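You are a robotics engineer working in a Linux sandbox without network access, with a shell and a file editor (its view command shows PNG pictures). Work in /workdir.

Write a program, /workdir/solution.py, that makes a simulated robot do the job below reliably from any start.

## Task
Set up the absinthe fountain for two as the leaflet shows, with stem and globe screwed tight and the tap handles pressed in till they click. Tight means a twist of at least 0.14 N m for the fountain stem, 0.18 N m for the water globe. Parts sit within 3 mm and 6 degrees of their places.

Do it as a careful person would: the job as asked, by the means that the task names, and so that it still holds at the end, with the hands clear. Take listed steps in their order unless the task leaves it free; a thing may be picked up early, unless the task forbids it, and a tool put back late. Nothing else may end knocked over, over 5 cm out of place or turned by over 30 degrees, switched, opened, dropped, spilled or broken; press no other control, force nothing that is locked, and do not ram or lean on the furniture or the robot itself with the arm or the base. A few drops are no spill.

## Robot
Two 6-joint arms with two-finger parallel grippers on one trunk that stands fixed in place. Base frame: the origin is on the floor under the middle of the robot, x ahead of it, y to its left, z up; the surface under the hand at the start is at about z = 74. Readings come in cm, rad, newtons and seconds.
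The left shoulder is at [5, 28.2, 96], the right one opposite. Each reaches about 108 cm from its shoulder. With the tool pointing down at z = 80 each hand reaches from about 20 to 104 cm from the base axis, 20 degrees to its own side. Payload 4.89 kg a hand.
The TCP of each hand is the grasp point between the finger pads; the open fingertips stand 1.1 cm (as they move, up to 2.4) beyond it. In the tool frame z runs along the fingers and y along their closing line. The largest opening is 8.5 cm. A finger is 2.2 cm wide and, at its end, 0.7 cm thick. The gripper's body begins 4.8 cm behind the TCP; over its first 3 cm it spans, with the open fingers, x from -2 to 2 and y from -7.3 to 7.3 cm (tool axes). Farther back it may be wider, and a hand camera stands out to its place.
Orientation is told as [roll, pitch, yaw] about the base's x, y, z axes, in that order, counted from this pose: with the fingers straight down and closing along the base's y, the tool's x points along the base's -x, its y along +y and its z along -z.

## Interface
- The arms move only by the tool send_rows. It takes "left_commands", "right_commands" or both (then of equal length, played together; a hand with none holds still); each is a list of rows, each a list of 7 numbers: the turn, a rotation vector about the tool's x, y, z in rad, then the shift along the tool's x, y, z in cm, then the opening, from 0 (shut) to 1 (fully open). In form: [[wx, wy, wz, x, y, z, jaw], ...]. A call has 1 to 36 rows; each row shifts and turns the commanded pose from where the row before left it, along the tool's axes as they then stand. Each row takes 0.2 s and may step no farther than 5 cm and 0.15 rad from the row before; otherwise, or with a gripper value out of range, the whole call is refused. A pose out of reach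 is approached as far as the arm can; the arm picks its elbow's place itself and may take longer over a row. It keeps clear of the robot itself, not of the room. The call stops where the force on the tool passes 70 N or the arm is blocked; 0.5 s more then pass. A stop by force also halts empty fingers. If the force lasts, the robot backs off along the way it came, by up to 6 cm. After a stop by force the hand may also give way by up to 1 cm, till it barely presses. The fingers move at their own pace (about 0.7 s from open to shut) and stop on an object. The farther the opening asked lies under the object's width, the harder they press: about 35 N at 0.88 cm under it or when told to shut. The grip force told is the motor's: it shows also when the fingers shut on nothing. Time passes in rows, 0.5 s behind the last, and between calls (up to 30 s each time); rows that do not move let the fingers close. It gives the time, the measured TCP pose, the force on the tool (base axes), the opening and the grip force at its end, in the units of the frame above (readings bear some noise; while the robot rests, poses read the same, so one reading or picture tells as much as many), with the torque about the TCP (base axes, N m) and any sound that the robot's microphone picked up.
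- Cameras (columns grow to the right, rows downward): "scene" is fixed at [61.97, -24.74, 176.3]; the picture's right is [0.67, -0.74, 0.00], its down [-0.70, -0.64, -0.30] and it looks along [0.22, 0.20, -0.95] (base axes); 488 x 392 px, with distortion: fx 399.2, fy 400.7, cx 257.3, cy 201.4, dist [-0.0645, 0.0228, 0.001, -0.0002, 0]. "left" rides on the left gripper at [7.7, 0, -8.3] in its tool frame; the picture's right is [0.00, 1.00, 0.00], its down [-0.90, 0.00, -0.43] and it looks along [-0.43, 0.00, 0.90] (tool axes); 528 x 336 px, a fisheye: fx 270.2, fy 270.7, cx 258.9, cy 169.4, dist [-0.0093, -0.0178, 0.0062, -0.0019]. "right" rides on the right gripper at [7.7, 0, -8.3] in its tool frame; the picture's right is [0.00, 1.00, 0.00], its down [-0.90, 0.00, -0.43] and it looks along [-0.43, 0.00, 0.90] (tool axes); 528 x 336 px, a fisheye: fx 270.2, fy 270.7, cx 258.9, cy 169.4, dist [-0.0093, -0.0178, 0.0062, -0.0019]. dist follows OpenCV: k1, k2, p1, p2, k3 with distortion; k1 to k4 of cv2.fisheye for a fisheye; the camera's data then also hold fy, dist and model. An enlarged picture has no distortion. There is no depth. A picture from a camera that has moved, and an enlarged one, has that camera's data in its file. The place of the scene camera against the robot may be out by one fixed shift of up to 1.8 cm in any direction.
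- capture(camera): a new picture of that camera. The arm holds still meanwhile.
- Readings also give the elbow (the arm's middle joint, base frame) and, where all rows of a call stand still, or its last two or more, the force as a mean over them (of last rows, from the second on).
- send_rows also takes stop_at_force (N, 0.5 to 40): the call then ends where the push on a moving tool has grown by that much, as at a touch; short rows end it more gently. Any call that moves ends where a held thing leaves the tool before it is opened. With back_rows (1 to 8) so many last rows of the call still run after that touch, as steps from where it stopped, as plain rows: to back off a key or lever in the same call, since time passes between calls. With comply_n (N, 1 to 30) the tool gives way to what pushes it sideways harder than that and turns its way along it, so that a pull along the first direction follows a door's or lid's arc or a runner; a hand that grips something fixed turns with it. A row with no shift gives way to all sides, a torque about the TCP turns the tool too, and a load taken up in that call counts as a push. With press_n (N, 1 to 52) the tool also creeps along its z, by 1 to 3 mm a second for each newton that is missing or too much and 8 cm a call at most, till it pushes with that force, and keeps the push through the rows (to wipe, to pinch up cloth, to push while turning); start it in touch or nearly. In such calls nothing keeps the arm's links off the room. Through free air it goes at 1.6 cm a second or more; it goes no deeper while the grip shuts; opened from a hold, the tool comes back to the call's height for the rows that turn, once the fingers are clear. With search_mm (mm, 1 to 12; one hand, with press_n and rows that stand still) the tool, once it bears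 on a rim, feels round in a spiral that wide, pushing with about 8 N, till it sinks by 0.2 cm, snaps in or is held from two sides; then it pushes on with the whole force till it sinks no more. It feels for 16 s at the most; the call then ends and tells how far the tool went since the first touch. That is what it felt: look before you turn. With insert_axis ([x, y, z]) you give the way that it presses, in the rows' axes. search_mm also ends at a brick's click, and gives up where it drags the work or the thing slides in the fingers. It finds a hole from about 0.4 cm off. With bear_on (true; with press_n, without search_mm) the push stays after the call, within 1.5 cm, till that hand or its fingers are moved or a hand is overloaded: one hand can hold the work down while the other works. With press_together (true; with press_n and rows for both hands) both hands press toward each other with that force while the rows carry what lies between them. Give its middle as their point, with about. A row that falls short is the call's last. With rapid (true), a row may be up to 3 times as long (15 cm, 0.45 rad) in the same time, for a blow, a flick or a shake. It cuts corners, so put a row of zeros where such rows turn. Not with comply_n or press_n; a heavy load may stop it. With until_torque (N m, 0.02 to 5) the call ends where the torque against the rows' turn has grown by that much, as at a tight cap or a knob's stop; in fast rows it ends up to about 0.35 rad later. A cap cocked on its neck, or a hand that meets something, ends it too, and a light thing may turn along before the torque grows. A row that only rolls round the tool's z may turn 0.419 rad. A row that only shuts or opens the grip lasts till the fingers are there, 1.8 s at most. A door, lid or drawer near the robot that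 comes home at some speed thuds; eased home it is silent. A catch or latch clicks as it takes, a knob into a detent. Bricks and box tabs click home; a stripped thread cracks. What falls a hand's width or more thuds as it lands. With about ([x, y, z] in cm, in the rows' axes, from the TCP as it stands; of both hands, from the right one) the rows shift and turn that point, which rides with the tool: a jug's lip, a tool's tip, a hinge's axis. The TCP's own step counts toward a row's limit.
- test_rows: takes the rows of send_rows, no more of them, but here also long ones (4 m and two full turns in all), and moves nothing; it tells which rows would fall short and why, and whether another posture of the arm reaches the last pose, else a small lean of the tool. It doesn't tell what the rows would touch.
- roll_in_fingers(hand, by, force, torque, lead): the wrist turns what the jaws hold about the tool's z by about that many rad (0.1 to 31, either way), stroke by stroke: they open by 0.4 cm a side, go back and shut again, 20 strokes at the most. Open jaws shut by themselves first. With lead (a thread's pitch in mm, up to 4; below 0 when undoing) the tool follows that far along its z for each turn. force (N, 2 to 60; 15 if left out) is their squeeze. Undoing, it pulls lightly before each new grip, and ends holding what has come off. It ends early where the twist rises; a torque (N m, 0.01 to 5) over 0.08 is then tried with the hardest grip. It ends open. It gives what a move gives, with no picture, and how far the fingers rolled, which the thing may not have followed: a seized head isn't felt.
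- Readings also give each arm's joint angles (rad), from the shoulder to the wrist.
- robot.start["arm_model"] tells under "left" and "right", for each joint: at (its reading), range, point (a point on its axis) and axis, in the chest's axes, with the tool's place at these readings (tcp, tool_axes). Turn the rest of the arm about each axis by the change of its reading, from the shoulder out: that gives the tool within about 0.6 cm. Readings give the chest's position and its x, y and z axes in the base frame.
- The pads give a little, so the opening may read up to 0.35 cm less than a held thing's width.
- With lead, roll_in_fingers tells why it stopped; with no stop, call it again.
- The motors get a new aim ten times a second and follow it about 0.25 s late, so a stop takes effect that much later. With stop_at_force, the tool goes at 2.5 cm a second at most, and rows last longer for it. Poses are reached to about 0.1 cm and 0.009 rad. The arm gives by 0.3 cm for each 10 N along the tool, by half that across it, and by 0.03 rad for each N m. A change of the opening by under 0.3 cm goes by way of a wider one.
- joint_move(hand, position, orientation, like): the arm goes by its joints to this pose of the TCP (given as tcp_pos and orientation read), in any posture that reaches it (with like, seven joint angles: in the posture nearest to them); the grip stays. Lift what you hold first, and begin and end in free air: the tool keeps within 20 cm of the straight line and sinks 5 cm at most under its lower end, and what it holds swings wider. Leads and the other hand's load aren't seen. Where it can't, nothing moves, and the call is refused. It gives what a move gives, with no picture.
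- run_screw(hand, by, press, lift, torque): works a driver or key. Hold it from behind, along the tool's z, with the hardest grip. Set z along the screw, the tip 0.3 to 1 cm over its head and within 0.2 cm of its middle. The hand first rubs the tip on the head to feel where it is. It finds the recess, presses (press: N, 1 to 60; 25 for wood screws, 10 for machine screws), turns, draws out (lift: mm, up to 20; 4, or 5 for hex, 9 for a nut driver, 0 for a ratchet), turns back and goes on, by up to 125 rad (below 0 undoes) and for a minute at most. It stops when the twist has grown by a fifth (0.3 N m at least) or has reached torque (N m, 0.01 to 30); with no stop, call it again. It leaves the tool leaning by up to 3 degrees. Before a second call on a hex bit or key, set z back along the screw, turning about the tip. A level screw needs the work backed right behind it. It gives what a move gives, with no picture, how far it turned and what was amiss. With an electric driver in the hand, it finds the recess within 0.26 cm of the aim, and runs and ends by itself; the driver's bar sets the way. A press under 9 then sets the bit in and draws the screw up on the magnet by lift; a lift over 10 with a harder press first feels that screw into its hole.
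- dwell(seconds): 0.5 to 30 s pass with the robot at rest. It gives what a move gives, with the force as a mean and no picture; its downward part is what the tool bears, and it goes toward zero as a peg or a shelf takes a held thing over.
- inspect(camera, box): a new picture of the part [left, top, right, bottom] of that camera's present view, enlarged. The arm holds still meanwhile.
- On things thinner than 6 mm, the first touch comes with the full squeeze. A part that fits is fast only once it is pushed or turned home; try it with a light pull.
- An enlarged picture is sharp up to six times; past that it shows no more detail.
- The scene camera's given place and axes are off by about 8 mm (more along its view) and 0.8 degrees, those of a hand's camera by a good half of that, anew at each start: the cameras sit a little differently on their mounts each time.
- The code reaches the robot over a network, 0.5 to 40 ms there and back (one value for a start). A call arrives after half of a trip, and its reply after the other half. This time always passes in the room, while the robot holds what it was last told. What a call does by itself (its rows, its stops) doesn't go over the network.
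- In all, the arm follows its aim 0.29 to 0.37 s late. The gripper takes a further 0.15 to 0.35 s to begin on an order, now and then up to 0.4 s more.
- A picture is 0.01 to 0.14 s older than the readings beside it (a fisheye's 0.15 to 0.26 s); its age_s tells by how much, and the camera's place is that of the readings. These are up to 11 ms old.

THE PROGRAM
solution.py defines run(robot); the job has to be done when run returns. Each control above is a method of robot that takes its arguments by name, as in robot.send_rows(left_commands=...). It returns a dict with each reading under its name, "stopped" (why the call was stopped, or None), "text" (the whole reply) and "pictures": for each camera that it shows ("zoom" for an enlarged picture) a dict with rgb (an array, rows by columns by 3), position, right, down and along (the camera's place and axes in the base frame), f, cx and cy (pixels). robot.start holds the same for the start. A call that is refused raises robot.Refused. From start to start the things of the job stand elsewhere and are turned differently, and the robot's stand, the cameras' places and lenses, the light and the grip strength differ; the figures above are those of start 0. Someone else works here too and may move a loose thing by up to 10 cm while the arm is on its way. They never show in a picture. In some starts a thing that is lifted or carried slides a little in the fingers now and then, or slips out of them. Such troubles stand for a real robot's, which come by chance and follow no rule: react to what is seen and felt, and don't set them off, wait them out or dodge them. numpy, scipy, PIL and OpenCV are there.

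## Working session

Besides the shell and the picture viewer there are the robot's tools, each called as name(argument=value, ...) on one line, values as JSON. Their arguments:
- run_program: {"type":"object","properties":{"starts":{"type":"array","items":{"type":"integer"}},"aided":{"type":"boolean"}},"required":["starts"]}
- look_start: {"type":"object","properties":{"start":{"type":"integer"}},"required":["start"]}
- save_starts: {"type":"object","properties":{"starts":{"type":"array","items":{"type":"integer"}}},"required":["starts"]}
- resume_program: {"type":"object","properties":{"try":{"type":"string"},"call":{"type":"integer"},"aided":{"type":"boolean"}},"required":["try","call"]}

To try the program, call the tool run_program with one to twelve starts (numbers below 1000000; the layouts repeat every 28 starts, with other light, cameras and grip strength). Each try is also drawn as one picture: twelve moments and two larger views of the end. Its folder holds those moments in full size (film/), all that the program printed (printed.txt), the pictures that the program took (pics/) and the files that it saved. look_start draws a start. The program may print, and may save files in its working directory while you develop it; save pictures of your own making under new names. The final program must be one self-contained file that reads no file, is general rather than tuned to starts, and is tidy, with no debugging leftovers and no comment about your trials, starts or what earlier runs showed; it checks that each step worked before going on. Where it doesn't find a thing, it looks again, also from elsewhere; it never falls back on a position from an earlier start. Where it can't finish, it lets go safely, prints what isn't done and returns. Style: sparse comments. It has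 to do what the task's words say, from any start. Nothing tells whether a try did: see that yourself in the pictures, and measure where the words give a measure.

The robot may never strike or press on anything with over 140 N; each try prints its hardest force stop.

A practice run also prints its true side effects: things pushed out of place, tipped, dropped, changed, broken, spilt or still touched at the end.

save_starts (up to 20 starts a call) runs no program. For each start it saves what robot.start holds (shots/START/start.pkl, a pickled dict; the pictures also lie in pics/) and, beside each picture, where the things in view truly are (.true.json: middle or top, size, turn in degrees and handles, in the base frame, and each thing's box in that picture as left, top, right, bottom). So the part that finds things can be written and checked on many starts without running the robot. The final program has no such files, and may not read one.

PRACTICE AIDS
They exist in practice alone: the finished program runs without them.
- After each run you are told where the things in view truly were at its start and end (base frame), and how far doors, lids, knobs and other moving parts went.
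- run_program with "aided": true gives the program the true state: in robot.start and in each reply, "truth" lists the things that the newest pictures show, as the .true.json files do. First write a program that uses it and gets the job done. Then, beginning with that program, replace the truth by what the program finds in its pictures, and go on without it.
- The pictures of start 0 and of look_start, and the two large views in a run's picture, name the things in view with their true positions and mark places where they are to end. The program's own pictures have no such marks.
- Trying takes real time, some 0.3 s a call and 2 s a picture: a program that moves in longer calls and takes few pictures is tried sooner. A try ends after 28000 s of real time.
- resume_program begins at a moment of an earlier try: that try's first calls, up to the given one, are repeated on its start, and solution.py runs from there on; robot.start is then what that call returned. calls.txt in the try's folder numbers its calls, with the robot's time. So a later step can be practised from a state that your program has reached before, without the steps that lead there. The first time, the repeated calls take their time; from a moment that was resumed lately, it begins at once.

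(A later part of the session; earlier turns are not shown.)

View /workdir/view/top.png

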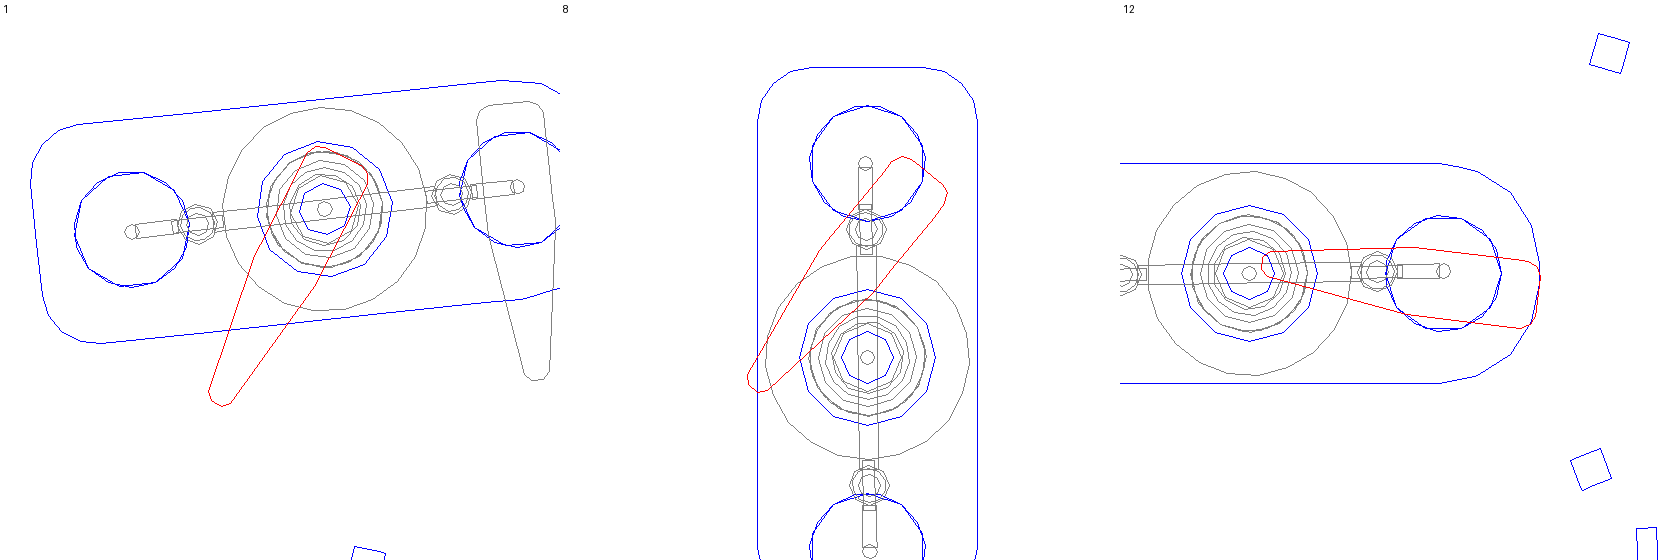

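```bash
cd /workdir; wc -l src/*.py; ls tools; cat tools/ex5.py; cat tools/mk.sh
```

```text
   123 src/a_geom.py
   106 src/b_kin.py
   156 src/c_cam.py
   217 src/d_shapes.py
   212 src/e_world.py
   131 src/f_robot.py
   307 src/g_vision.py
   233 src/h_survey.py
   277 src/i_plan.py
   275 src/j_hands.py
   319 src/k_job.py
  2356 total
dev.py
dropplan.py
ex2.py
ex3.py
ex4.py
ex5.py
ex_head.py
fake.py
mk.sh
mkworlds.py
mont.py
moves.py
pl1.py
pl3.py
refine.py
sheet.py
sv.py
svcache.py
track.py
truth.py
worlds.pk


import pickle, time, json, traceback, os
def f2(a,n=2): return np.round(np.array(a,float),n).tolist()
TAG=['']; NPIC=[0]; VERB=[1]
KIND={'fountain base':'base','fountain stem':'stem','tap crossbar':'bar','tap handle':'handle','water globe':'globe','ice basket':'basket','fountain lid':'lid','absinthe glass':'glass','slotted spoon':'spoon','sugar cube':'sugar','peg board':'board','drying block':'drying block','spoon rest':'spoon rest','leaflet':'leaflet'}
DBG=open('dbg.txt','w',buffering=1); SPY=[]
def dbg(*a): print(f'[{SPY[0].n} {SPY[0].t:.0f}s]',*a,file=DBG)
T00=time.time()
class Spy:
    def __init__(s,robot): s.robot=robot; s.start=robot.start; s.truth=robot.start.get('truth',[]); s.n=0; s.t=0; s.Refused=robot.Refused; SPY[:]=[s]
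    def __getattr__(s,name):
        f=getattr(s.robot,name)
        def call(**kw):
            r=f(**kw); s.n+=1; s.t=r.get('time',s.t)
            if 'truth' in r and name in('capture','inspect'): s.truth=r['truth']
            if name not in('capture','inspect'):
                hands=[h for h in HANDS if h+'_commands' in kw] or [kw.get('hand','left')]; h=hands[0]
                opts={k:(f2(v) if isinstance(v,list) else v) for k,v in kw.items() if 'commands' not in k}
                extra=[l for l in r['text'].split('\n') if l and not l.startswith(('left','right','time','chest','truth','- ','Truth'))]
                dbg('  .',h[0],len(kw.get(h+'_commands',[])),opts or '',f2(r[h+'_tcp_pos']),'F',f2(r.get(h+'_mean force',r[h+'_ft_force']),1),'T',f2(r[h+'_ft_torque']),'w',r[h+'_gripper_width'],r[h+'_gripper_force'],r['stopped'] or '',' '.join(extra)[:260])
            return r
        return call
_view=Rig.view
def _logview(rig,camera,picture):
    v=_view(rig,camera,picture)
    if picture is not rig.robot.start['pictures'][camera]:
        pic={k:x for k,x in picture.items()}
        with open('log.pk','ab') as f:
            pickle.dump(dict(tag=TAG[0],cam=camera,pic=pic,tool=v.tool,opening=v.opening,others=v.others,truth=rig.robot.truth,T=v.T,call=rig.robot.n,
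                table=rig.world.table,things=[(t.kind,t.T) for t in rig.world.things]),f)
        v.index=NPIC[0]; NPIC[0]+=1
    return v
Rig.view=_logview
def terr(t):
    c=[u for u in SPY[0].truth if KIND.get(u['name'])==t.kind]
    if not c: return ''
    u=min(c,key=lambda u:norm(u['centre']-t.middle()))
    dy=math.degrees(wrap(yaw_of(t.T)-rad(u['yaw']),2*math.pi/t.shape.turns)) if t.shape.turns else 0
    return f"err {f2(t.middle()-u['centre'])} yaw {dy:.0f} tilt {math.degrees(tilt_of(t.T)):.1f}/{u['tilt']}"
_fit=fit
def fit(world,views,thing,freedom,widest,frame=None):
    T=thing.T; m=thing.middle(); s=_fit(world,views,thing,freedom,widest,frame)
    if len(views)<4: dbg('fit',thing.kind,[v.index for v in views],f'share {s:.2f} moved',f2(thing.middle()-m),f'{math.degrees(norm(rotvec((inv(T)@thing.T)[:3,:3]))):.1f}deg',terr(thing))
    return s
def traced(name,owner=None):
    f=globals()[name] if owner is None else getattr(owner,name)
    def g(*a,**k):
        P=[x for x in a if isinstance(x,Plan)]
        if P and name=='take':
            p=P[0]; G=inv(p.grip); dbg('PLAN',p.thing.kind,p.hand,f'pitch {math.degrees(math.acos(-G[2,2])):.0f}','flip' if G[2,0]>1e-3 else '',f'hold {(HOLDS[p.thing.kind]+FALLEN_HOLDS.get(p.thing.kind,[])).index(p.hold)}',p.final,'at',f2(p.thing.middle(),1),f'wall {time.time()-T00:.0f} cpu {time.process_time():.0f}')
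        else: dbg('>',name)
        TAG[0]=name
        r=f(*a,**k)
        if name in('bed','watch','screw','free_arc'): dbg('<',name,r if isinstance(r,bool) else f2(r,3))
        if name=='tighten': dbg('< twists',f2(a[4]))
        if name=='doubt': dbg('< DOUBT',a[1].kind,f2(a[1].middle(),1),terr(a[1]))
        if name=='check': dbg('< CHECK',a[1].kind,'seen',r,'done',a[1].done,'miss',f2(a[1].miss()[0]),f2(np.degrees(a[1].miss()[1]),1))
        if name=='survey':
            for t in a[0].world.things: dbg('   found',t.kind,f2(t.middle(),1),terr(t))
            dbg('   missing',a[0].world.missing)
        return r
    if owner is None: globals()[name]=g
    else: setattr(owner,name,g)
for _n in ('take','put','set_down','screw','press','watch','let_go','survey','bed','tighten','free_arc','put_aside','best_turn','search','check_base','measure_load'): traced(_n)
for _n in ('check','look_again','mend','review','doubt'): traced(_n,Job)
_advance=Job.advance; BAD=collections.Counter(); LIMIT=[4,2200]
def advance(job,whim):
    place=job.undone()[0]
    if job.rig.robot.t>LIMIT[1]:
        dbg('TIME CAP'); print('time cap; undone',[p.kind for p in job.undone()]); job.places=[p for p in job.places if p.done]; return
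    if BAD[place]>=LIMIT[0]:
        gone=[place]
        for p in job.places:
            if p.on in gone and not p.done and not (p.on.thing is not None and p.on.thing.placed): gone.append(p)
        print('dropped',[p.kind for p in gone]); dbg('DROPPED',[p.kind for p in gone])
        for p in gone:
            if p.thing is not None and p.thing.placed: p.done=True
            else: job.places.remove(p)
        job.world.missing.clear()
        return
    try: _advance(job,whim)
    except (Trouble,job.rig.robot.Refused) as e:
        BAD[place]+=1; dbg('TROUBLE',place.kind,e)
        raise
    except Exception as e:
        BAD[place]+=1; dbg('BUG',traceback.format_exc()); raise Trouble(f'BUG {e!r}')
Job.advance=advance
_run=run
def run(robot): _run(Spy(robot))
#!/bin/bash
cd /workdir; cat src/*.py tools/ex5.py $1 > solution.py; python3 -m py_compile solution.py && wc -l solution.py
```

```bash
cd /workdir; cat src/a_geom.py src/b_kin.py src/c_cam.py src/d_shapes.py
```

```text
"""Sets up the absinthe fountain for two. Lengths are in cm, poses are 4x4 matrices in the base frame."""
import collections
import contextlib
import copy
import functools
import itertools
import math
import re

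import cv2
import numpy as np
from scipy import ndimage, optimize
from scipy.sparse import csgraph
from scipy.spatial import distance
from scipy.spatial.transform import Rotation

HANDS = ("left", "right")
UP = np.array([0.0, 0.0, 1.0])
TOOL_DOWN = np.diag([-1.0, 1.0, -1.0])
rad = math.radians


class Trouble(Exception):
    """A step did not work out."""


class Lost(Trouble):
    """A thing is not where it was taken to be."""

    def __init__(self, thing, how):
        super().__init__(f"the {thing.kind} {how}")
        self.thing = thing


# ---------------------------------------------------------------- poses

def vec(*a):
    return np.array(a, float)


def norm(v):
    return float(np.linalg.norm(v))


def unit(v):
    return np.asarray(v, float) / np.linalg.norm(v, axis=-1, keepdims=True)


def wrap(a, period=2 * math.pi):
    return (a + period / 2) % period - period / 2


def rot(w):
    return cv2.Rodrigues(np.asarray(w, float))[0]


def rot_z(a):
    c, s = math.cos(a), math.sin(a)
    return np.array([[c, -s, 0], [s, c, 0], [0, 0, 1.0]])


def rotvec(R):
    return Rotation.from_matrix(R).as_rotvec()


def pose(p=(0, 0, 0), R=None):
    T = np.eye(4)
    T[:3, 3] = p
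    if R is not None:
        T[:3, :3] = R
    return T


def inv(T):
    return pose(-T[:3, :3].T @ T[:3, 3], T[:3, :3].T)


def apply(T, P):
    return np.asarray(P, float) @ T[:3, :3].T + T[:3, 3]


def shifted(T, d):
    return pose(T[:3, 3] + d, T[:3, :3])


def turned(T, w, centre):
    """T turned by the rotation vector w about a point."""
    R = rot(w)
    return pose(centre + R @ (T[:3, 3] - centre), R @ T[:3, :3])


def yaw_of(T):
    return math.atan2(T[1, 0], T[0, 0])


def angle_between(A, B):
    return norm(rotvec(A[:3, :3].T @ B[:3, :3]))


def tilt_of(T):
    return math.acos(np.clip(T[2, 2], -1, 1))


def heading(a):
    return vec(math.cos(a), math.sin(a), 0)


def tool_axes(azimuth, pitch, roll=0.0):
    """Fingers lean from straight down toward the azimuth by pitch; at roll 0 the camera trails below."""
    return rot_z(azimuth) @ rot([0, -pitch, 0]) @ TOOL_DOWN @ rot_z(roll)


def between(A, B, step, turn):
    """Poses on the straight way from A (left out) to B."""
    d = B[:3, 3] - A[:3, 3]
    w = rotvec(A[:3, :3].T @ B[:3, :3])
    n = max(1, math.ceil(norm(d) / step), math.ceil(norm(w) / turn))
    return [pose(A[:3, 3] + d * k / n, A[:3, :3] @ rot(w * k / n)) for k in range(1, n + 1)]


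def tool_pose(reply, hand):
    R = Rotation.from_euler("xyz", reply[hand + "_orientation"]).as_matrix()
    return pose(reply[hand + "_tcp_pos"], R @ TOOL_DOWN)


# ---------------------------------------------------------------- the arm's kinematics and bulk

UPPER_ARM, FOREARM, WRIST, TOOL = 42.5, 39.22, 10.0, 24.21
SHOULDER_SIDE, WRIST_SIDE = 13.8, 13.4
JOINT_RANGE = np.array([[-2.9, 2.9], [-1.6, 1.9], [0.14, 2.8], [-1.1, 4.7], [0.3, 2.85], [-3.02, 3.02]])
FULL_OPENING = 8.5


def side_of(hand):
    return 1 if hand == "left" else -1


def other(hand):
    return "right" if hand == "left" else "left"


def arm_foot(hand):
    return vec(6, 42 * side_of(hand), 96)


def arm_plane(bearing):
    u = np.stack([np.cos(bearing), np.sin(bearing), 0 * bearing], 1)
    return u, np.cross(UP, u)


def joints_for(hand, T):
    """Joint angles (n, 6) for tool poses, in the posture the robot starts in; nan where out of reach."""
    T = np.asarray(T).reshape(-1, 4, 4)
    s = side_of(hand)
    x, z = T[:, :3, 0], T[:, :3, 2]
    d = T[:, :3, 3] - TOOL * z - arm_foot(hand)
    with np.errstate(invalid="ignore", divide="ignore"):
        bearing = np.arctan2(d[:, 1], d[:, 0]) + s * np.arcsin(WRIST_SIDE / np.hypot(d[:, 0], d[:, 1]))
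        u, n = arm_plane(bearing)
        a5 = unit(np.cross(z, n))
        r, h = ((d - WRIST * a5) * u).sum(1), d[:, 2] - WRIST * a5[:, 2]
        q3 = np.arccos((r * r + h * h - UPPER_ARM ** 2 - FOREARM ** 2) / (2 * UPPER_ARM * FOREARM))
        q2 = np.arctan2(r, h) - np.arctan2(FOREARM * np.sin(q3), UPPER_ARM + FOREARM * np.cos(q3))
        q4 = wrap(q2 + q3 - np.arctan2(-a5[:, 2], (a5 * u).sum(1)) - 1.8) + 1.8
        q5 = math.pi / 2 + s * np.arcsin(np.clip((z * n).sum(1), -1, 1))
        q6 = s * np.arctan2((np.cross(a5, x) * z).sum(1), -(a5 * x).sum(1))
    return np.stack([-s * bearing, q2, q3, q4, q5, q6], 1)


def joint_room(q):
    """How far joint angles are from their nearest limit; negative if out of range."""
    return np.nan_to_num(np.minimum(q - JOINT_RANGE[:, 0], JOINT_RANGE[:, 1] - q), nan=-1).min(-1)


def arm_at(hand, q):
    """Tool poses (n, 4, 4) and the centres of the balls that fill the arm (n, m, 3)."""
    s, foot = side_of(hand), arm_foot(hand)
    u, n = arm_plane(-s * q[:, 0])
    sin, cos = (lambda a: np.sin(a)[:, None]), (lambda a: np.cos(a)[:, None])
    elbow = foot + UPPER_ARM * (sin(q[:, 1]) * u + cos(q[:, 1]) * UP)
    w1 = elbow + FOREARM * (sin(q[:, 1] + q[:, 2]) * u + cos(q[:, 1] + q[:, 2]) * UP)
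    t = q[:, 1] + q[:, 2] - q[:, 3]
    a5 = cos(t) * u - sin(t) * UP
    z = sin(q[:, 4]) * np.cross(n, a5) - s * cos(q[:, 4]) * n
    x = -cos(q[:, 5]) * a5 + s * sin(q[:, 5]) * np.cross(z, a5)
    w2 = w1 - s * WRIST_SIDE * n
    w3 = w2 + WRIST * a5
    T = np.tile(np.eye(4), (len(q), 1, 1))
    T[:, :3] = np.stack([x, np.cross(z, x), z, w3 + TOOL * z], 2)
    inward = -s * n
    balls = [w1 + (elbow - w1) * k / 8 for k in range(8)]
    balls += [w1 - 2 * inward, w1 + 6.5 * inward, w2, w2 - 2.5 * a5, w2 + 5 * a5, w3, w3 - 2.5 * z, w3 + 4.5 * z]
    balls += [elbow + k * inward for k in (0, 7, 14.5)]
    balls += [elbow + (foot - elbow) * k / 7 + SHOULDER_SIDE * inward for k in range(1, 6)]
    return T, np.stack(balls, 1)


ARM_RADII = np.array([4.5] * 6 + [5, 5.8] + [4.6] * 8 + [6.4] * 3 + [5.8] * 5)


def fingertip(opening):
    """How far the fingertips stand beyond the TCP."""
    return 2.43 - 5.715 + math.sqrt(5.715 ** 2 - (opening / 2 - 0.55) ** 2)


@functools.cache
def gripper_balls(opening):
    """Rows of x, y, z, radius in the tool frame; the first PAD_BALLS are the pads and their backs."""
    a, tip = opening / 2, fingertip(opening)
    pad = [(x, a + 0.33, tip - 0.33 - z, 0.33) for x in (-0.77, 0, 0.77) for z in (0, 1, 2, 3.1)]
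    pad += [(x, a + 0.75, tip - z, 0.65) for x in (-0.3, 0.3) for z in (1.25, 2.4, 3.5)]
    inner, outer = vec(a + 0.7, tip - 4.5), vec(a + 2.6, tip - 5.1)
    knuckle = vec(5.8 + 0.2 * a, -6.5 - 0.45 * a)
    links = [inner, (inner + outer) / 2, outer, (outer + knuckle) / 2, knuckle, 0.6 * inner + 0.4 * vec(1.3, -8)]
    links = [(x, y, z, 0.85) for y, z in links for x in (-1, 1)] + [(0, 1.8, -7.6, 2), (0, 3.6, -9, 2)]
    body = [(0, 0, -6.7, 1.85), (2.7, 0, -10.7, 1.2), (7.9, 0, -10.2, 2), (5.2, 0, -11.5, 1.1), (0, 0, -12.3, 3.9),
            (0, 0, -16, 4), (-4.7, 0, -9.6, 2), (-4.7, 0, -11.3, 2)]
    mirror = [1, -1, 1, 1]
    return np.vstack([pad, np.multiply(pad, mirror), links, np.multiply(links, mirror), body])


PAD_BALLS = 36


def gripper_parts(T, opening):
    """The gripper's balls at a tool pose, in groups whose hulls cover it."""
    balls = gripper_balls(opening)
    balls = np.c_[apply(T, balls[:, :3]), balls[:, 3] + np.where(np.arange(len(balls)) < PAD_BALLS, 0.12, 0.35)]
    return [*np.split(balls[:PAD_BALLS], 2), *balls[PAD_BALLS:, None]]


# ---------------------------------------------------------------- cameras

MOUNT = pose((7.7, 0, -8.35), rot([-0.3487, -0.3492, 1.5424]))
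LEVELS = 10000
FLOORS = ("base", "board")


class View:
    """A picture with its lens and the camera's pose (x right, y down, z along)."""

    def __init__(self, picture, camera, tool=None):
        self.rgb = np.ascontiguousarray(picture["rgb"])
        self.camera, self.tool, self.opening = camera, tool, FULL_OPENING
        self.f = vec(picture["f"], picture.get("fy") or picture["f"])
        self.c = vec(picture["cx"], picture["cy"]) - 0.5
        self.model = picture.get("model")
        self.dist = picture.get("dist")
        axes = np.column_stack([picture["right"], picture["down"], picture["along"]])
        self.told = pose(picture["position"], Rotation.from_matrix(axes).as_matrix())
        self.T = self.told
        self.size = vec(self.rgb.shape[1], self.rgb.shape[0])
        self.others, self.layers, self.hidden = [], {}, None

    def lens(self, Q):
        if self.model == "fisheye":
            r = np.maximum(np.hypot(Q[..., 0], Q[..., 1]), 1e-9)
            t = np.arctan2(r, Q[..., 2])
            t2 = np.minimum(t * t, 1.7)
            k = self.dist
            xy = Q[..., :2] * (t * (1 + t2 * (k[0] + t2 * (k[1] + t2 * (k[2] + t2 * k[3])))) / r)[..., None]
        else:
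            xy = Q[..., :2] / np.maximum(Q[..., 2:], 1e-3)
            if self.model == "radial":
                k1, k2, p1, p2, k3 = self.dist
                x, y = xy[..., 0], xy[..., 1]
                r2 = np.minimum(x * x + y * y, 1.0)
                g = 1 + r2 * (k1 + r2 * (k2 + r2 * k3))
                xy = np.stack([x * g + 2 * p1 * x * y + p2 * (r2 + 2 * x * x),
                               y * g + 2 * p2 * x * y + p1 * (r2 + 2 * y * y)], -1)
        return xy * self.f + self.c

    def project(self, P, T=None):
        T = self.T if T is None else T
        return self.lens((np.asarray(P, float) - T[:3, 3]) @ T[:3, :3])

    def rays(self, uv):
        uv = np.asarray(uv, float)
        guess = (uv - self.c) / self.f
        for _ in range(8):
            if self.model == "fisheye":
                t = np.maximum(np.linalg.norm(guess, axis=-1, keepdims=True), 1e-9)
                Q = np.concatenate([guess / t * np.sin(t), np.cos(t)], -1)
            else:
                Q = np.concatenate([guess, np.ones_like(guess[..., :1])], -1)
            guess = guess + (uv - self.lens(Q)) / self.f
        return unit(Q) @ self.T[:3, :3].T

    def on_plane(self, uv, z):
        d = self.rays(uv)
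        return self.T[:3, 3] + d * ((z - self.T[2, 3]) / np.minimum(d[..., 2:], -1e-6))

    def inside(self, uv, margin=0):
        return ((uv >= margin) & (uv <= self.size - 1 - margin)).all(-1)

    def scale(self, P):
        """Pixels to the cm at a point."""
        return self.f[0] / norm(P - self.T[:3, 3])

    def layer(self, make, *args):
        if (make, args) not in self.layers:
            self.layers[make, args] = make(self, *args)
        return self.layers[make, args]

    def pixels(self, uv, depth=250):
        """Flat pixel numbers, and whether the room shows there up to that depth."""
        u, v = (np.clip(uv[..., k] + 0.5, 0, self.size[k] - 1).astype(np.int32) for k in (0, 1))
        at = v * self.rgb.shape[1] + u
        return at, self.sight().ravel()[at] >= np.minimum(depth, 250)

    def sight(self):
        return self.layer(open_sight) if self.hidden is None else self.hidden

    def without(self, things):
        """The same picture, in which nothing is looked for where these things show, but on the faces of floors."""
        mask, eye = np.zeros(self.rgb.shape[:2], np.uint8), self.T[:3, 3]
        for thing in things:
            skins = thing.shape.skins
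            if thing.kind in FLOORS:
                P, D = thing.shape.edges(apply(inv(thing.T), eye), 1.0)
                skins = [skin for skin in skins[1:] if np.ptp(skin[:, 2]) > 0.3] + [*np.stack([P - D / 2, P + D / 2], 1)]
            for P in (apply(thing.T, skin) for skin in skins):
                P = P[unit(P - eye) @ self.T[:3, 2] > 0.3]
                if len(P):
                    cv2.fillConvexPoly(mask, cv2.convexHull(self.project(P).round().astype(np.int32)), 1)
        view = copy.copy(self)
        view.hidden = np.minimum(self.layer(open_sight), 255 - 50 * cv2.dilate(mask, np.ones((3, 3), np.uint8)))
        view.layers = {key: layer for key, layer in self.layers.items() if key[0] is not edge_maps}
        return view


def open_sight(view):
    """For each pixel: how far the sight goes before it meets the robot itself."""
    free = np.full(view.rgb.shape[:2], 255, np.uint8)
    eye, around = view.T[:3, 3], ring(1, 0, 0.4)[0] @ view.T[:3, :3].T
    parts = [(norm(balls[:, :3].mean(0) - eye) - 0.5, balls) for balls in view.others]
    if view.tool is not None:
        parts += [(0, balls) for balls in gripper_parts(view.tool, view.opening)[:-7]]
    for depth, balls in sorted(parts, key=lambda part: -part[0]):
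        if (unit(balls[:, :3] - eye) @ view.T[:3, 2]).min() > 0.3:
            rim = view.project((balls[:, None, :3] + balls[:, 3, None, None] * around).reshape(-1, 3))
            cv2.fillConvexPoly(free, cv2.convexHull(rim.round().astype(np.int32)), int(depth))
    if view.model == "fisheye":
        y, x = np.indices(free.shape)
        free[np.hypot(x - view.c[0], y - view.c[1]) > view.f[0]] = 0
    free[:2] = free[-2:] = free[:, :2] = free[:, -2:] = 0
    return free


def smooth(view, blur):
    """The logarithm of the colours, in steps of 1 / LEVELS."""
    return (LEVELS * cv2.GaussianBlur(np.log(view.rgb.astype(np.float32) + 25), (0, 0), blur)).astype(np.uint16)


def table_blue(view):
    L = smooth(view, 1.0) / LEVELS
    blue = L[..., 2] - L[..., 0]
    return (blue > 0.14) & (L[..., 1] - L[..., 0] < 0.62 * blue)


def slopes(view):
    """Strength and direction of the edges."""
    L = smooth(view, 1.0).astype(np.float32) / LEVELS
    gx, gy = cv2.Sobel(L, -1, 1, 0) / 8, cv2.Sobel(L, -1, 0, 1) / 8
    c, s = (gx * gx - gy * gy).mean(2), 2 * (gx * gy).mean(2)
    return np.array([np.hypot(c, s) ** 0.5, np.arctan2(s, c) / 2], np.float16)


def edge_maps(view, slop):
    """For eight directions: how clearly such an edge passes within slop pixels, less the clutter there."""
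    strength, angle = view.layer(slopes).astype(np.float32)
    y, x = np.indices(strength.shape, np.float32)
    dx, dy = np.cos(angle), np.sin(angle)
    beside = np.maximum(*(cv2.remap(strength, x + k * dx, y + k * dy, cv2.INTER_LINEAR) for k in (-1, 1)))
    crest = np.clip((strength - 0.008) / 0.04, 0, 1) * (strength >= 0.97 * beside) * (view.sight() > 250)
    disc = cv2.getStructuringElement(cv2.MORPH_ELLIPSE, (2 * slop + 1,) * 2)
    maps = np.stack([cv2.GaussianBlur(cv2.dilate(crest * np.maximum(np.cos(2 * angle - k * math.pi / 4), 0) ** 2, disc),
                                      (0, 0), 0.5 + 0.3 * slop) for k in range(8)], -1)
    return (100 * (maps - 0.6 * maps.mean(-1, keepdims=True))).astype(np.int8).reshape(-1, 8)


def bare_table(view, slop):
    """Pixels that plainly show the table, and nothing else within slop pixels."""
    bare = view.layer(table_blue) & (view.layer(slopes)[0] < 0.035)
    return cv2.erode(bare.astype(np.uint8), np.ones((2 * slop + 1,) * 2, np.uint8)).astype(bool).ravel()


# ---------------------------------------------------------------- shapes

def polygon_distance(P, corners):
    ex, ey = (np.vstack([corners[1:], corners[:1]]) - corners).T[..., None].astype(np.float32)
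    dx, dy = (P[:, k].astype(np.float32) - corners[:, k, None].astype(np.float32) for k in (0, 1))
    t = ((dx * ex + dy * ey) / (ex * ex + ey * ey)).clip(0, 1)
    d = np.sqrt(((dx - t * ex) ** 2 + (dy - t * ey) ** 2).min(0))
    crossed = ((dy < 0) != (dy < ey)) & ((dx * ey < dy * ex) == (ey > 0))
    return np.where(np.logical_xor.reduce(crossed), -d, d)


def along(path, step):
    """Evenly spread points on a polyline, with its directions there."""
    path = np.asarray(path, float)
    e = np.diff(path, axis=0)
    s = np.r_[0, np.cumsum(np.linalg.norm(e, axis=1))]
    n = max(1, round(s[-1] / step))
    at = (np.arange(n) + 0.5) * s[-1] / n
    k = np.searchsorted(s, at) - 1
    return path[k] + unit(e[k]) * (at - s[k])[:, None], unit(e[k])


def ring(r, z, step, x=0.0):
    a = np.linspace(0, 2 * math.pi, max(8, round(2 * math.pi * r / step)), endpoint=False)
    return np.c_[x + r * np.cos(a), r * np.sin(a), z + 0 * a], np.c_[-np.sin(a), np.cos(a), 0 * a]


def loop(corners, z):
    return [(x, y, z) for x, y in [*corners, corners[0]]]


def rectangle(x0, x1, y0, y1):
    return [(x0, y0), (x1, y0), (x1, y1), (x0, y1)]


def mirrored(half):
    return [(x, -y) for x, y in half] + half[::-1]


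class Lathe:
    """A profile of (radius, height) turned about z. rings: its sharp edges and markings."""

    def __init__(self, profile, rings=(), at=None):
        self.profile, self.rings = np.array(profile, float), rings
        self.at = np.eye(4) if at is None else at
        self.section = np.vstack([self.profile, self.profile[::-1] * [-1, 1]])
        r, (z0, z1) = self.profile[:, 0].max(), self.profile[[0, -1], 1]
        self.box = vec((-r, -r, z0), (r, r, z1))

    def distance(self, P):
        return polygon_distance(np.c_[np.hypot(P[:, 0], P[:, 1]), P[:, 2]], self.section)

    def skin(self, step):
        rz = np.vstack([along(self.profile, step)[0], self.profile[[0, self.profile[:, 0].argmax(), -1]]])
        return np.vstack([ring(r, z, step)[0] for r, z in rz])

    def edges(self, eye, step):
        out = [ring(r, z, step) for r, z in self.rings]
        rz, d = along(self.profile, step)
        with np.errstate(divide="ignore", invalid="ignore"):
            c = (d[:, 1] * rz[:, 0] - d[:, 0] * (rz[:, 1] - eye[2])) / (d[:, 1] * math.hypot(eye[0], eye[1]))
        keep = np.abs(c) < 0.97
        for sign in (1, -1):
            a = math.atan2(eye[1], eye[0]) + sign * np.arccos(c[keep])
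            out.append(tuple(np.c_[v[keep, 0] * np.cos(a), v[keep, 0] * np.sin(a), v[keep, 1]] for v in (rz, d)))
        return out


class Prism:
    """An outline drawn up along z."""

    def __init__(self, corners, z0, z1, at=None, edged=True):
        self.corners, self.z0, self.z1, self.edged = np.array(corners, float), z0, z1, edged
        self.at = np.eye(4) if at is None else at
        self.box = vec((*self.corners.min(0), z0), (*self.corners.max(0), z1))

    def distance(self, P):
        flat, high = polygon_distance(P, self.corners), np.maximum(self.z0 - P[:, 2], P[:, 2] - self.z1)
        return np.hypot(np.maximum(flat, 0), np.maximum(high, 0)) + np.minimum(np.maximum(flat, high), 0)

    def skin(self, step):
        levels = (self.z0, self.z1) if self.z1 - self.z0 > 0.3 else (self.z0,)
        return np.vstack([part for z in levels for part in (along(loop(self.corners, z), step)[0],
                                                           loop(self.corners, z))])

    def edges(self, eye, step):
        if not self.edged:
            return []
        if self.z1 - self.z0 < 0.3:
            return [along(loop(self.corners, (self.z0 + self.z1) / 2), step)]
        out = [along(loop(self.corners, z), step) for z in (self.z0, self.z1)]
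        if len(self.corners) == 4:
            out += [along([(x, y, self.z0), (x, y, self.z1)], step) for x, y in self.corners]
        return out


class Shape:
    """Solids and drawn lines. turns: how many turns about z look alike (0: all); core: where it plainly shows."""

    def __init__(self, solids, lines=(), turns=1, step=0.5, core=None):
        self.solids, self.lines, self.turns, self.step, self.core = solids, lines, turns, step, core
        self.skins = [apply(s.at, s.skin(2.5 * step)) for s in solids]
        self.skin = np.vstack(self.skins)
        self.box = vec(self.skin.min(0), self.skin.max(0))
        self.middle = self.box.mean(0)
        self.radius = np.linalg.norm(self.skin - self.middle, axis=1).max()
        self.sketches = {}

    def distance(self, P, limit):
        """Signed distance from the surface; beyond limit only a lower bound."""
        best = np.full(len(P), np.inf)
        for s in self.solids:
            Q = s.at[:3, :3].T @ P.T - s.at[:3, :3].T @ s.at[:3, 3:]
            d = np.maximum(s.box[0, :, None] - Q, Q - s.box[1, :, None]).max(0)
            near = d < limit
            if near.any():
                d[near] = s.distance(Q[:, near].T)
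            best = np.minimum(best, d)
        return best

    def edges(self, eye, step=None):
        """Points and directions of the edges and outlines that show from eye, in the shape's frame."""
        step = step or self.step
        parts = [along(line, step) for line in self.lines]
        for s in self.solids:
            parts += [(apply(s.at, p), d @ s.at[:3, :3].T) for p, d in s.edges(apply(inv(s.at), eye), step)]
        P, D = np.vstack([p for p, _ in parts]), np.vstack([d for _, d in parts])
        ways = np.geomspace(0.12, min(2 * self.radius, 16), 14)
        probes = P[:, None] + unit(eye - P)[:, None] * ways[:, None]
        seen = (self.distance(probes.reshape(-1, 3), 0.01).reshape(len(P), -1) > -0.025).all(1)
        return P[seen], D[seen]


def rod(r, x0, x1, z):
    return Lathe([(r, x0), (r, x1)], at=pose((0, 0, z), rot([0, math.pi / 2, 0])))


def block(length, width, height, **more):
    return Shape([Prism(rectangle(-length / 2, length / 2, -width / 2, width / 2), 0, height)], **more)


def quarter(x, y, r, start):
    return [(x + r * math.cos(a), y + r * math.sin(a)) for a in np.linspace(start, start - math.pi / 2, 5)]


TABLE_Z = 74.0
COASTER_X, COASTER_Z, HUB_Z, HUB_STUD = 9.7, 1.82, 4.0, 1.2
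STEM_Z, STEM_STUD = 15.1, 3.2
BAR_Z, SOCKET_X, PIN = 2.2, 6.4, 1.6
GLOBE_Z, BASKET_DEPTH, BASKET_Z, LID_PLUG = 13.5, 3.05, 3.9, 0.6
GLASS_Z, SPOON_Z, SPOON_OFFSET, SUGAR = 10.6, 0.2, 2.65, 1.6

SHAPES = {
    "table": Shape([
        Prism([(35, -53), (35, 53), (-35, 53), *quarter(-24, -42, 11, -math.pi / 2)[::-1]], -0.1, 0.1),
    ], step=3),
    "base": Shape([
        Prism(mirrored(quarter(-11.8, 2.8, 2.7, math.pi) + quarter(9.5, 0.5, 5, math.pi / 2)), 0, 1.8),
        Lathe([(3.4, 1.8), (3.4, 2.18), (1.58, 3), (1.2, HUB_Z)], [(3.4, 2.18), (1.58, 3), (1.2, HUB_Z)]),
        Lathe([(0.37, HUB_Z), (0.37, HUB_Z + HUB_STUD)]),
        *[Lathe([(2.9, 1.8), (2.9, COASTER_Z)], [(2.9, COASTER_Z)], pose((x, 0, 0))) for x in (-COASTER_X, COASTER_X)],
    ], step=0.7),
    "stem": Shape([
        Lathe([(1.2, 0), (1.2, 1.4), (0.8, 2.2), (1.28, 5.1), (0.8, 9.3), (0.8, 10.2), (1.17, 10.8), (1.17, STEM_Z)],
              [(1.2, 0), (1.17, STEM_Z)]),
        Lathe([(0.37, STEM_Z), (0.37, STEM_Z + STEM_STUD)], [(0.3, STEM_Z + STEM_STUD)]),
    ], turns=0, step=0.4),
    "bar": Shape([
        Lathe([(1.8, 0), (1.8, BAR_Z)], [(1.8, 0), (1.8, BAR_Z), (0.46, BAR_Z)]),
        *[Lathe([(1, 0), (1, BAR_Z)], [(1, 0), (1, BAR_Z), (0.66, BAR_Z)], pose((x, 0, 0)))
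          for x in (-SOCKET_X, SOCKET_X)],
        rod(0.49, -5.6, 5.6, 1.32), rod(0.36, 7.4, 9.5, 1.33), rod(0.36, -9.5, -7.4, 1.33),
        *[Lathe([(0.36, 0), (0.36, 1.2)], at=pose((x, 0, 0))) for x in (-COASTER_X, COASTER_X)],
    ], turns=2, step=0.4),
    "handle": Shape([
        Lathe([(0.46, 0), (0.55, 0.15), (0.55, PIN)], [(0.46, 0)]),
        Lathe([(0.85, PIN), (0.85, 1.9), (0.4, 2.1)], [(0.85, PIN), (0.85, 1.9)]),
        Prism(rectangle(-1.27, 1.27, -0.3, 0.3), 2.1, 3.77),
    ], turns=2, step=0.22),
    "globe": Shape([
        Lathe([(1.7, 0), (1.7, 1.75)], [(1.7, 0)]),
        Lathe([(1.7, 1.8), (3.57, 2.68), (4.1, 3.25), (4.65, 4.2), (5.07, 5.6), (5.1, 6.8), (4.85, 8.8), (4.1, 10),
               (2.8, 11.3), (2.8, 11.7)], [(5.08, 5.62), (5.12, 6.18)]),
        Lathe([(2.93, 11.7), (2.93, 13.42), (2.8, GLOBE_Z)], [(2.93, 11.7), (2.93, 13.42), (2.6, GLOBE_Z)]),
    ], turns=0, step=0.6, core=[(0, 0, 0.7), (2.8, 0, 12.5), (-2.8, 0, 12.5), (0, 2.8, 12.5), (0, -2.8, 12.5)]),
    "basket": Shape([
        Lathe([(2.45, 0), (2.45, BASKET_DEPTH)], [(2.45, 0)]),
        Lathe([(2.9, BASKET_DEPTH), (2.9, BASKET_Z)], [(2.9, BASKET_DEPTH), (2.9, BASKET_Z), (2.15, BASKET_Z)]),
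    ], turns=0),
    "lid": Shape([
        Lathe([(2.1, 0), (2.1, LID_PLUG)]),
        Lathe([(2.9, LID_PLUG), (2.9, 0.9), (1, 1.9), (0.5, 2), (0.5, 2.4), (0.9, 2.7), (0.9, 3.6), (0.5, 4)],
              [(2.9, LID_PLUG), (2.9, 0.9), (0.9, 2.7), (0.9, 3.6), (0.5, 4)]),
    ], turns=0, step=0.4),
    "glass": Shape([
        Lathe([(2.55, 0), (2.55, 0.3), (0.76, 0.95), (0.69, 1.85), (0.9, 2.5), (1.75, 3.55), (1.88, 4), (2.25, 7.2),
               (2.9, GLASS_Z)], [(2.55, 0), (2.9, GLASS_Z - 0.05)]),
    ], turns=0, core=[(0, 0, 2.5), (0, 0, 4), (2.4, 0, 9), (-2.4, 0, 9), (0, 2.4, 9), (0, -2.4, 9)]),
    "spoon": Shape([
        Prism(mirrored([(-6.95, 1), (-6.75, 1.45), (-6.25, 1.7), (-0.5, 1.7), (1, 0.58), (1.01, 0.39), (6.6, 0.63),
                        (6.96, 0.3)]), 0, SPOON_Z),
    ], [loop(rectangle(x, x + 1.2, y - 0.15, y + 0.15), SPOON_Z)
        for x, ys in ((-4.62, (-0.8, 0, 0.8)), (-2.82, (-0.8, 0, 0.8)), (-1.12, (-0.4, 0.4))) for y in ys], step=0.45),
    "sugar": block(SUGAR, SUGAR, SUGAR, turns=4, step=0.25),
    "board": Shape([Prism(rectangle(-10.5, 10.5, -5, 5), 0, 1.2)]
                   + [Lathe([(0.33, 1.2), (0.33, 2.2)], at=pose((x, 0, 0))) for x in (-6.5, 5)], step=1),
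    "drying block": block(10.4, 4.8, 2, turns=2, step=0.7),
    "spoon rest": Shape([Prism(rectangle(x - 0.5, x + 0.5, -5.5, 5.5), 0, 1.2) for x in (-3.75, 3.75)]
                        + [Prism(rectangle(-3.25, 3.25, -1.3, 1.3), 0, 0.5)], turns=2, step=0.7),
    "leaflet": Shape([
        Prism([(0, 0), (19.3, 0), (16, 26.5), (15.3, 26.5)], -21.4, 21.4, pose(R=vec((0, 0, 1), (1, 0, 0), (0, 1, 0))),
              edged=False),
    ], [[(-21, 0, 0), (21, 0, 0), (21, 15.3, 26.5), (-21, 15.3, 26.5), (-21, 0, 0)]], step=1.5,
        core=[(x, 0.577 * z, z) for z in (1, 9) for x in (-20, 20, 0, -10, 10)]),
}
```

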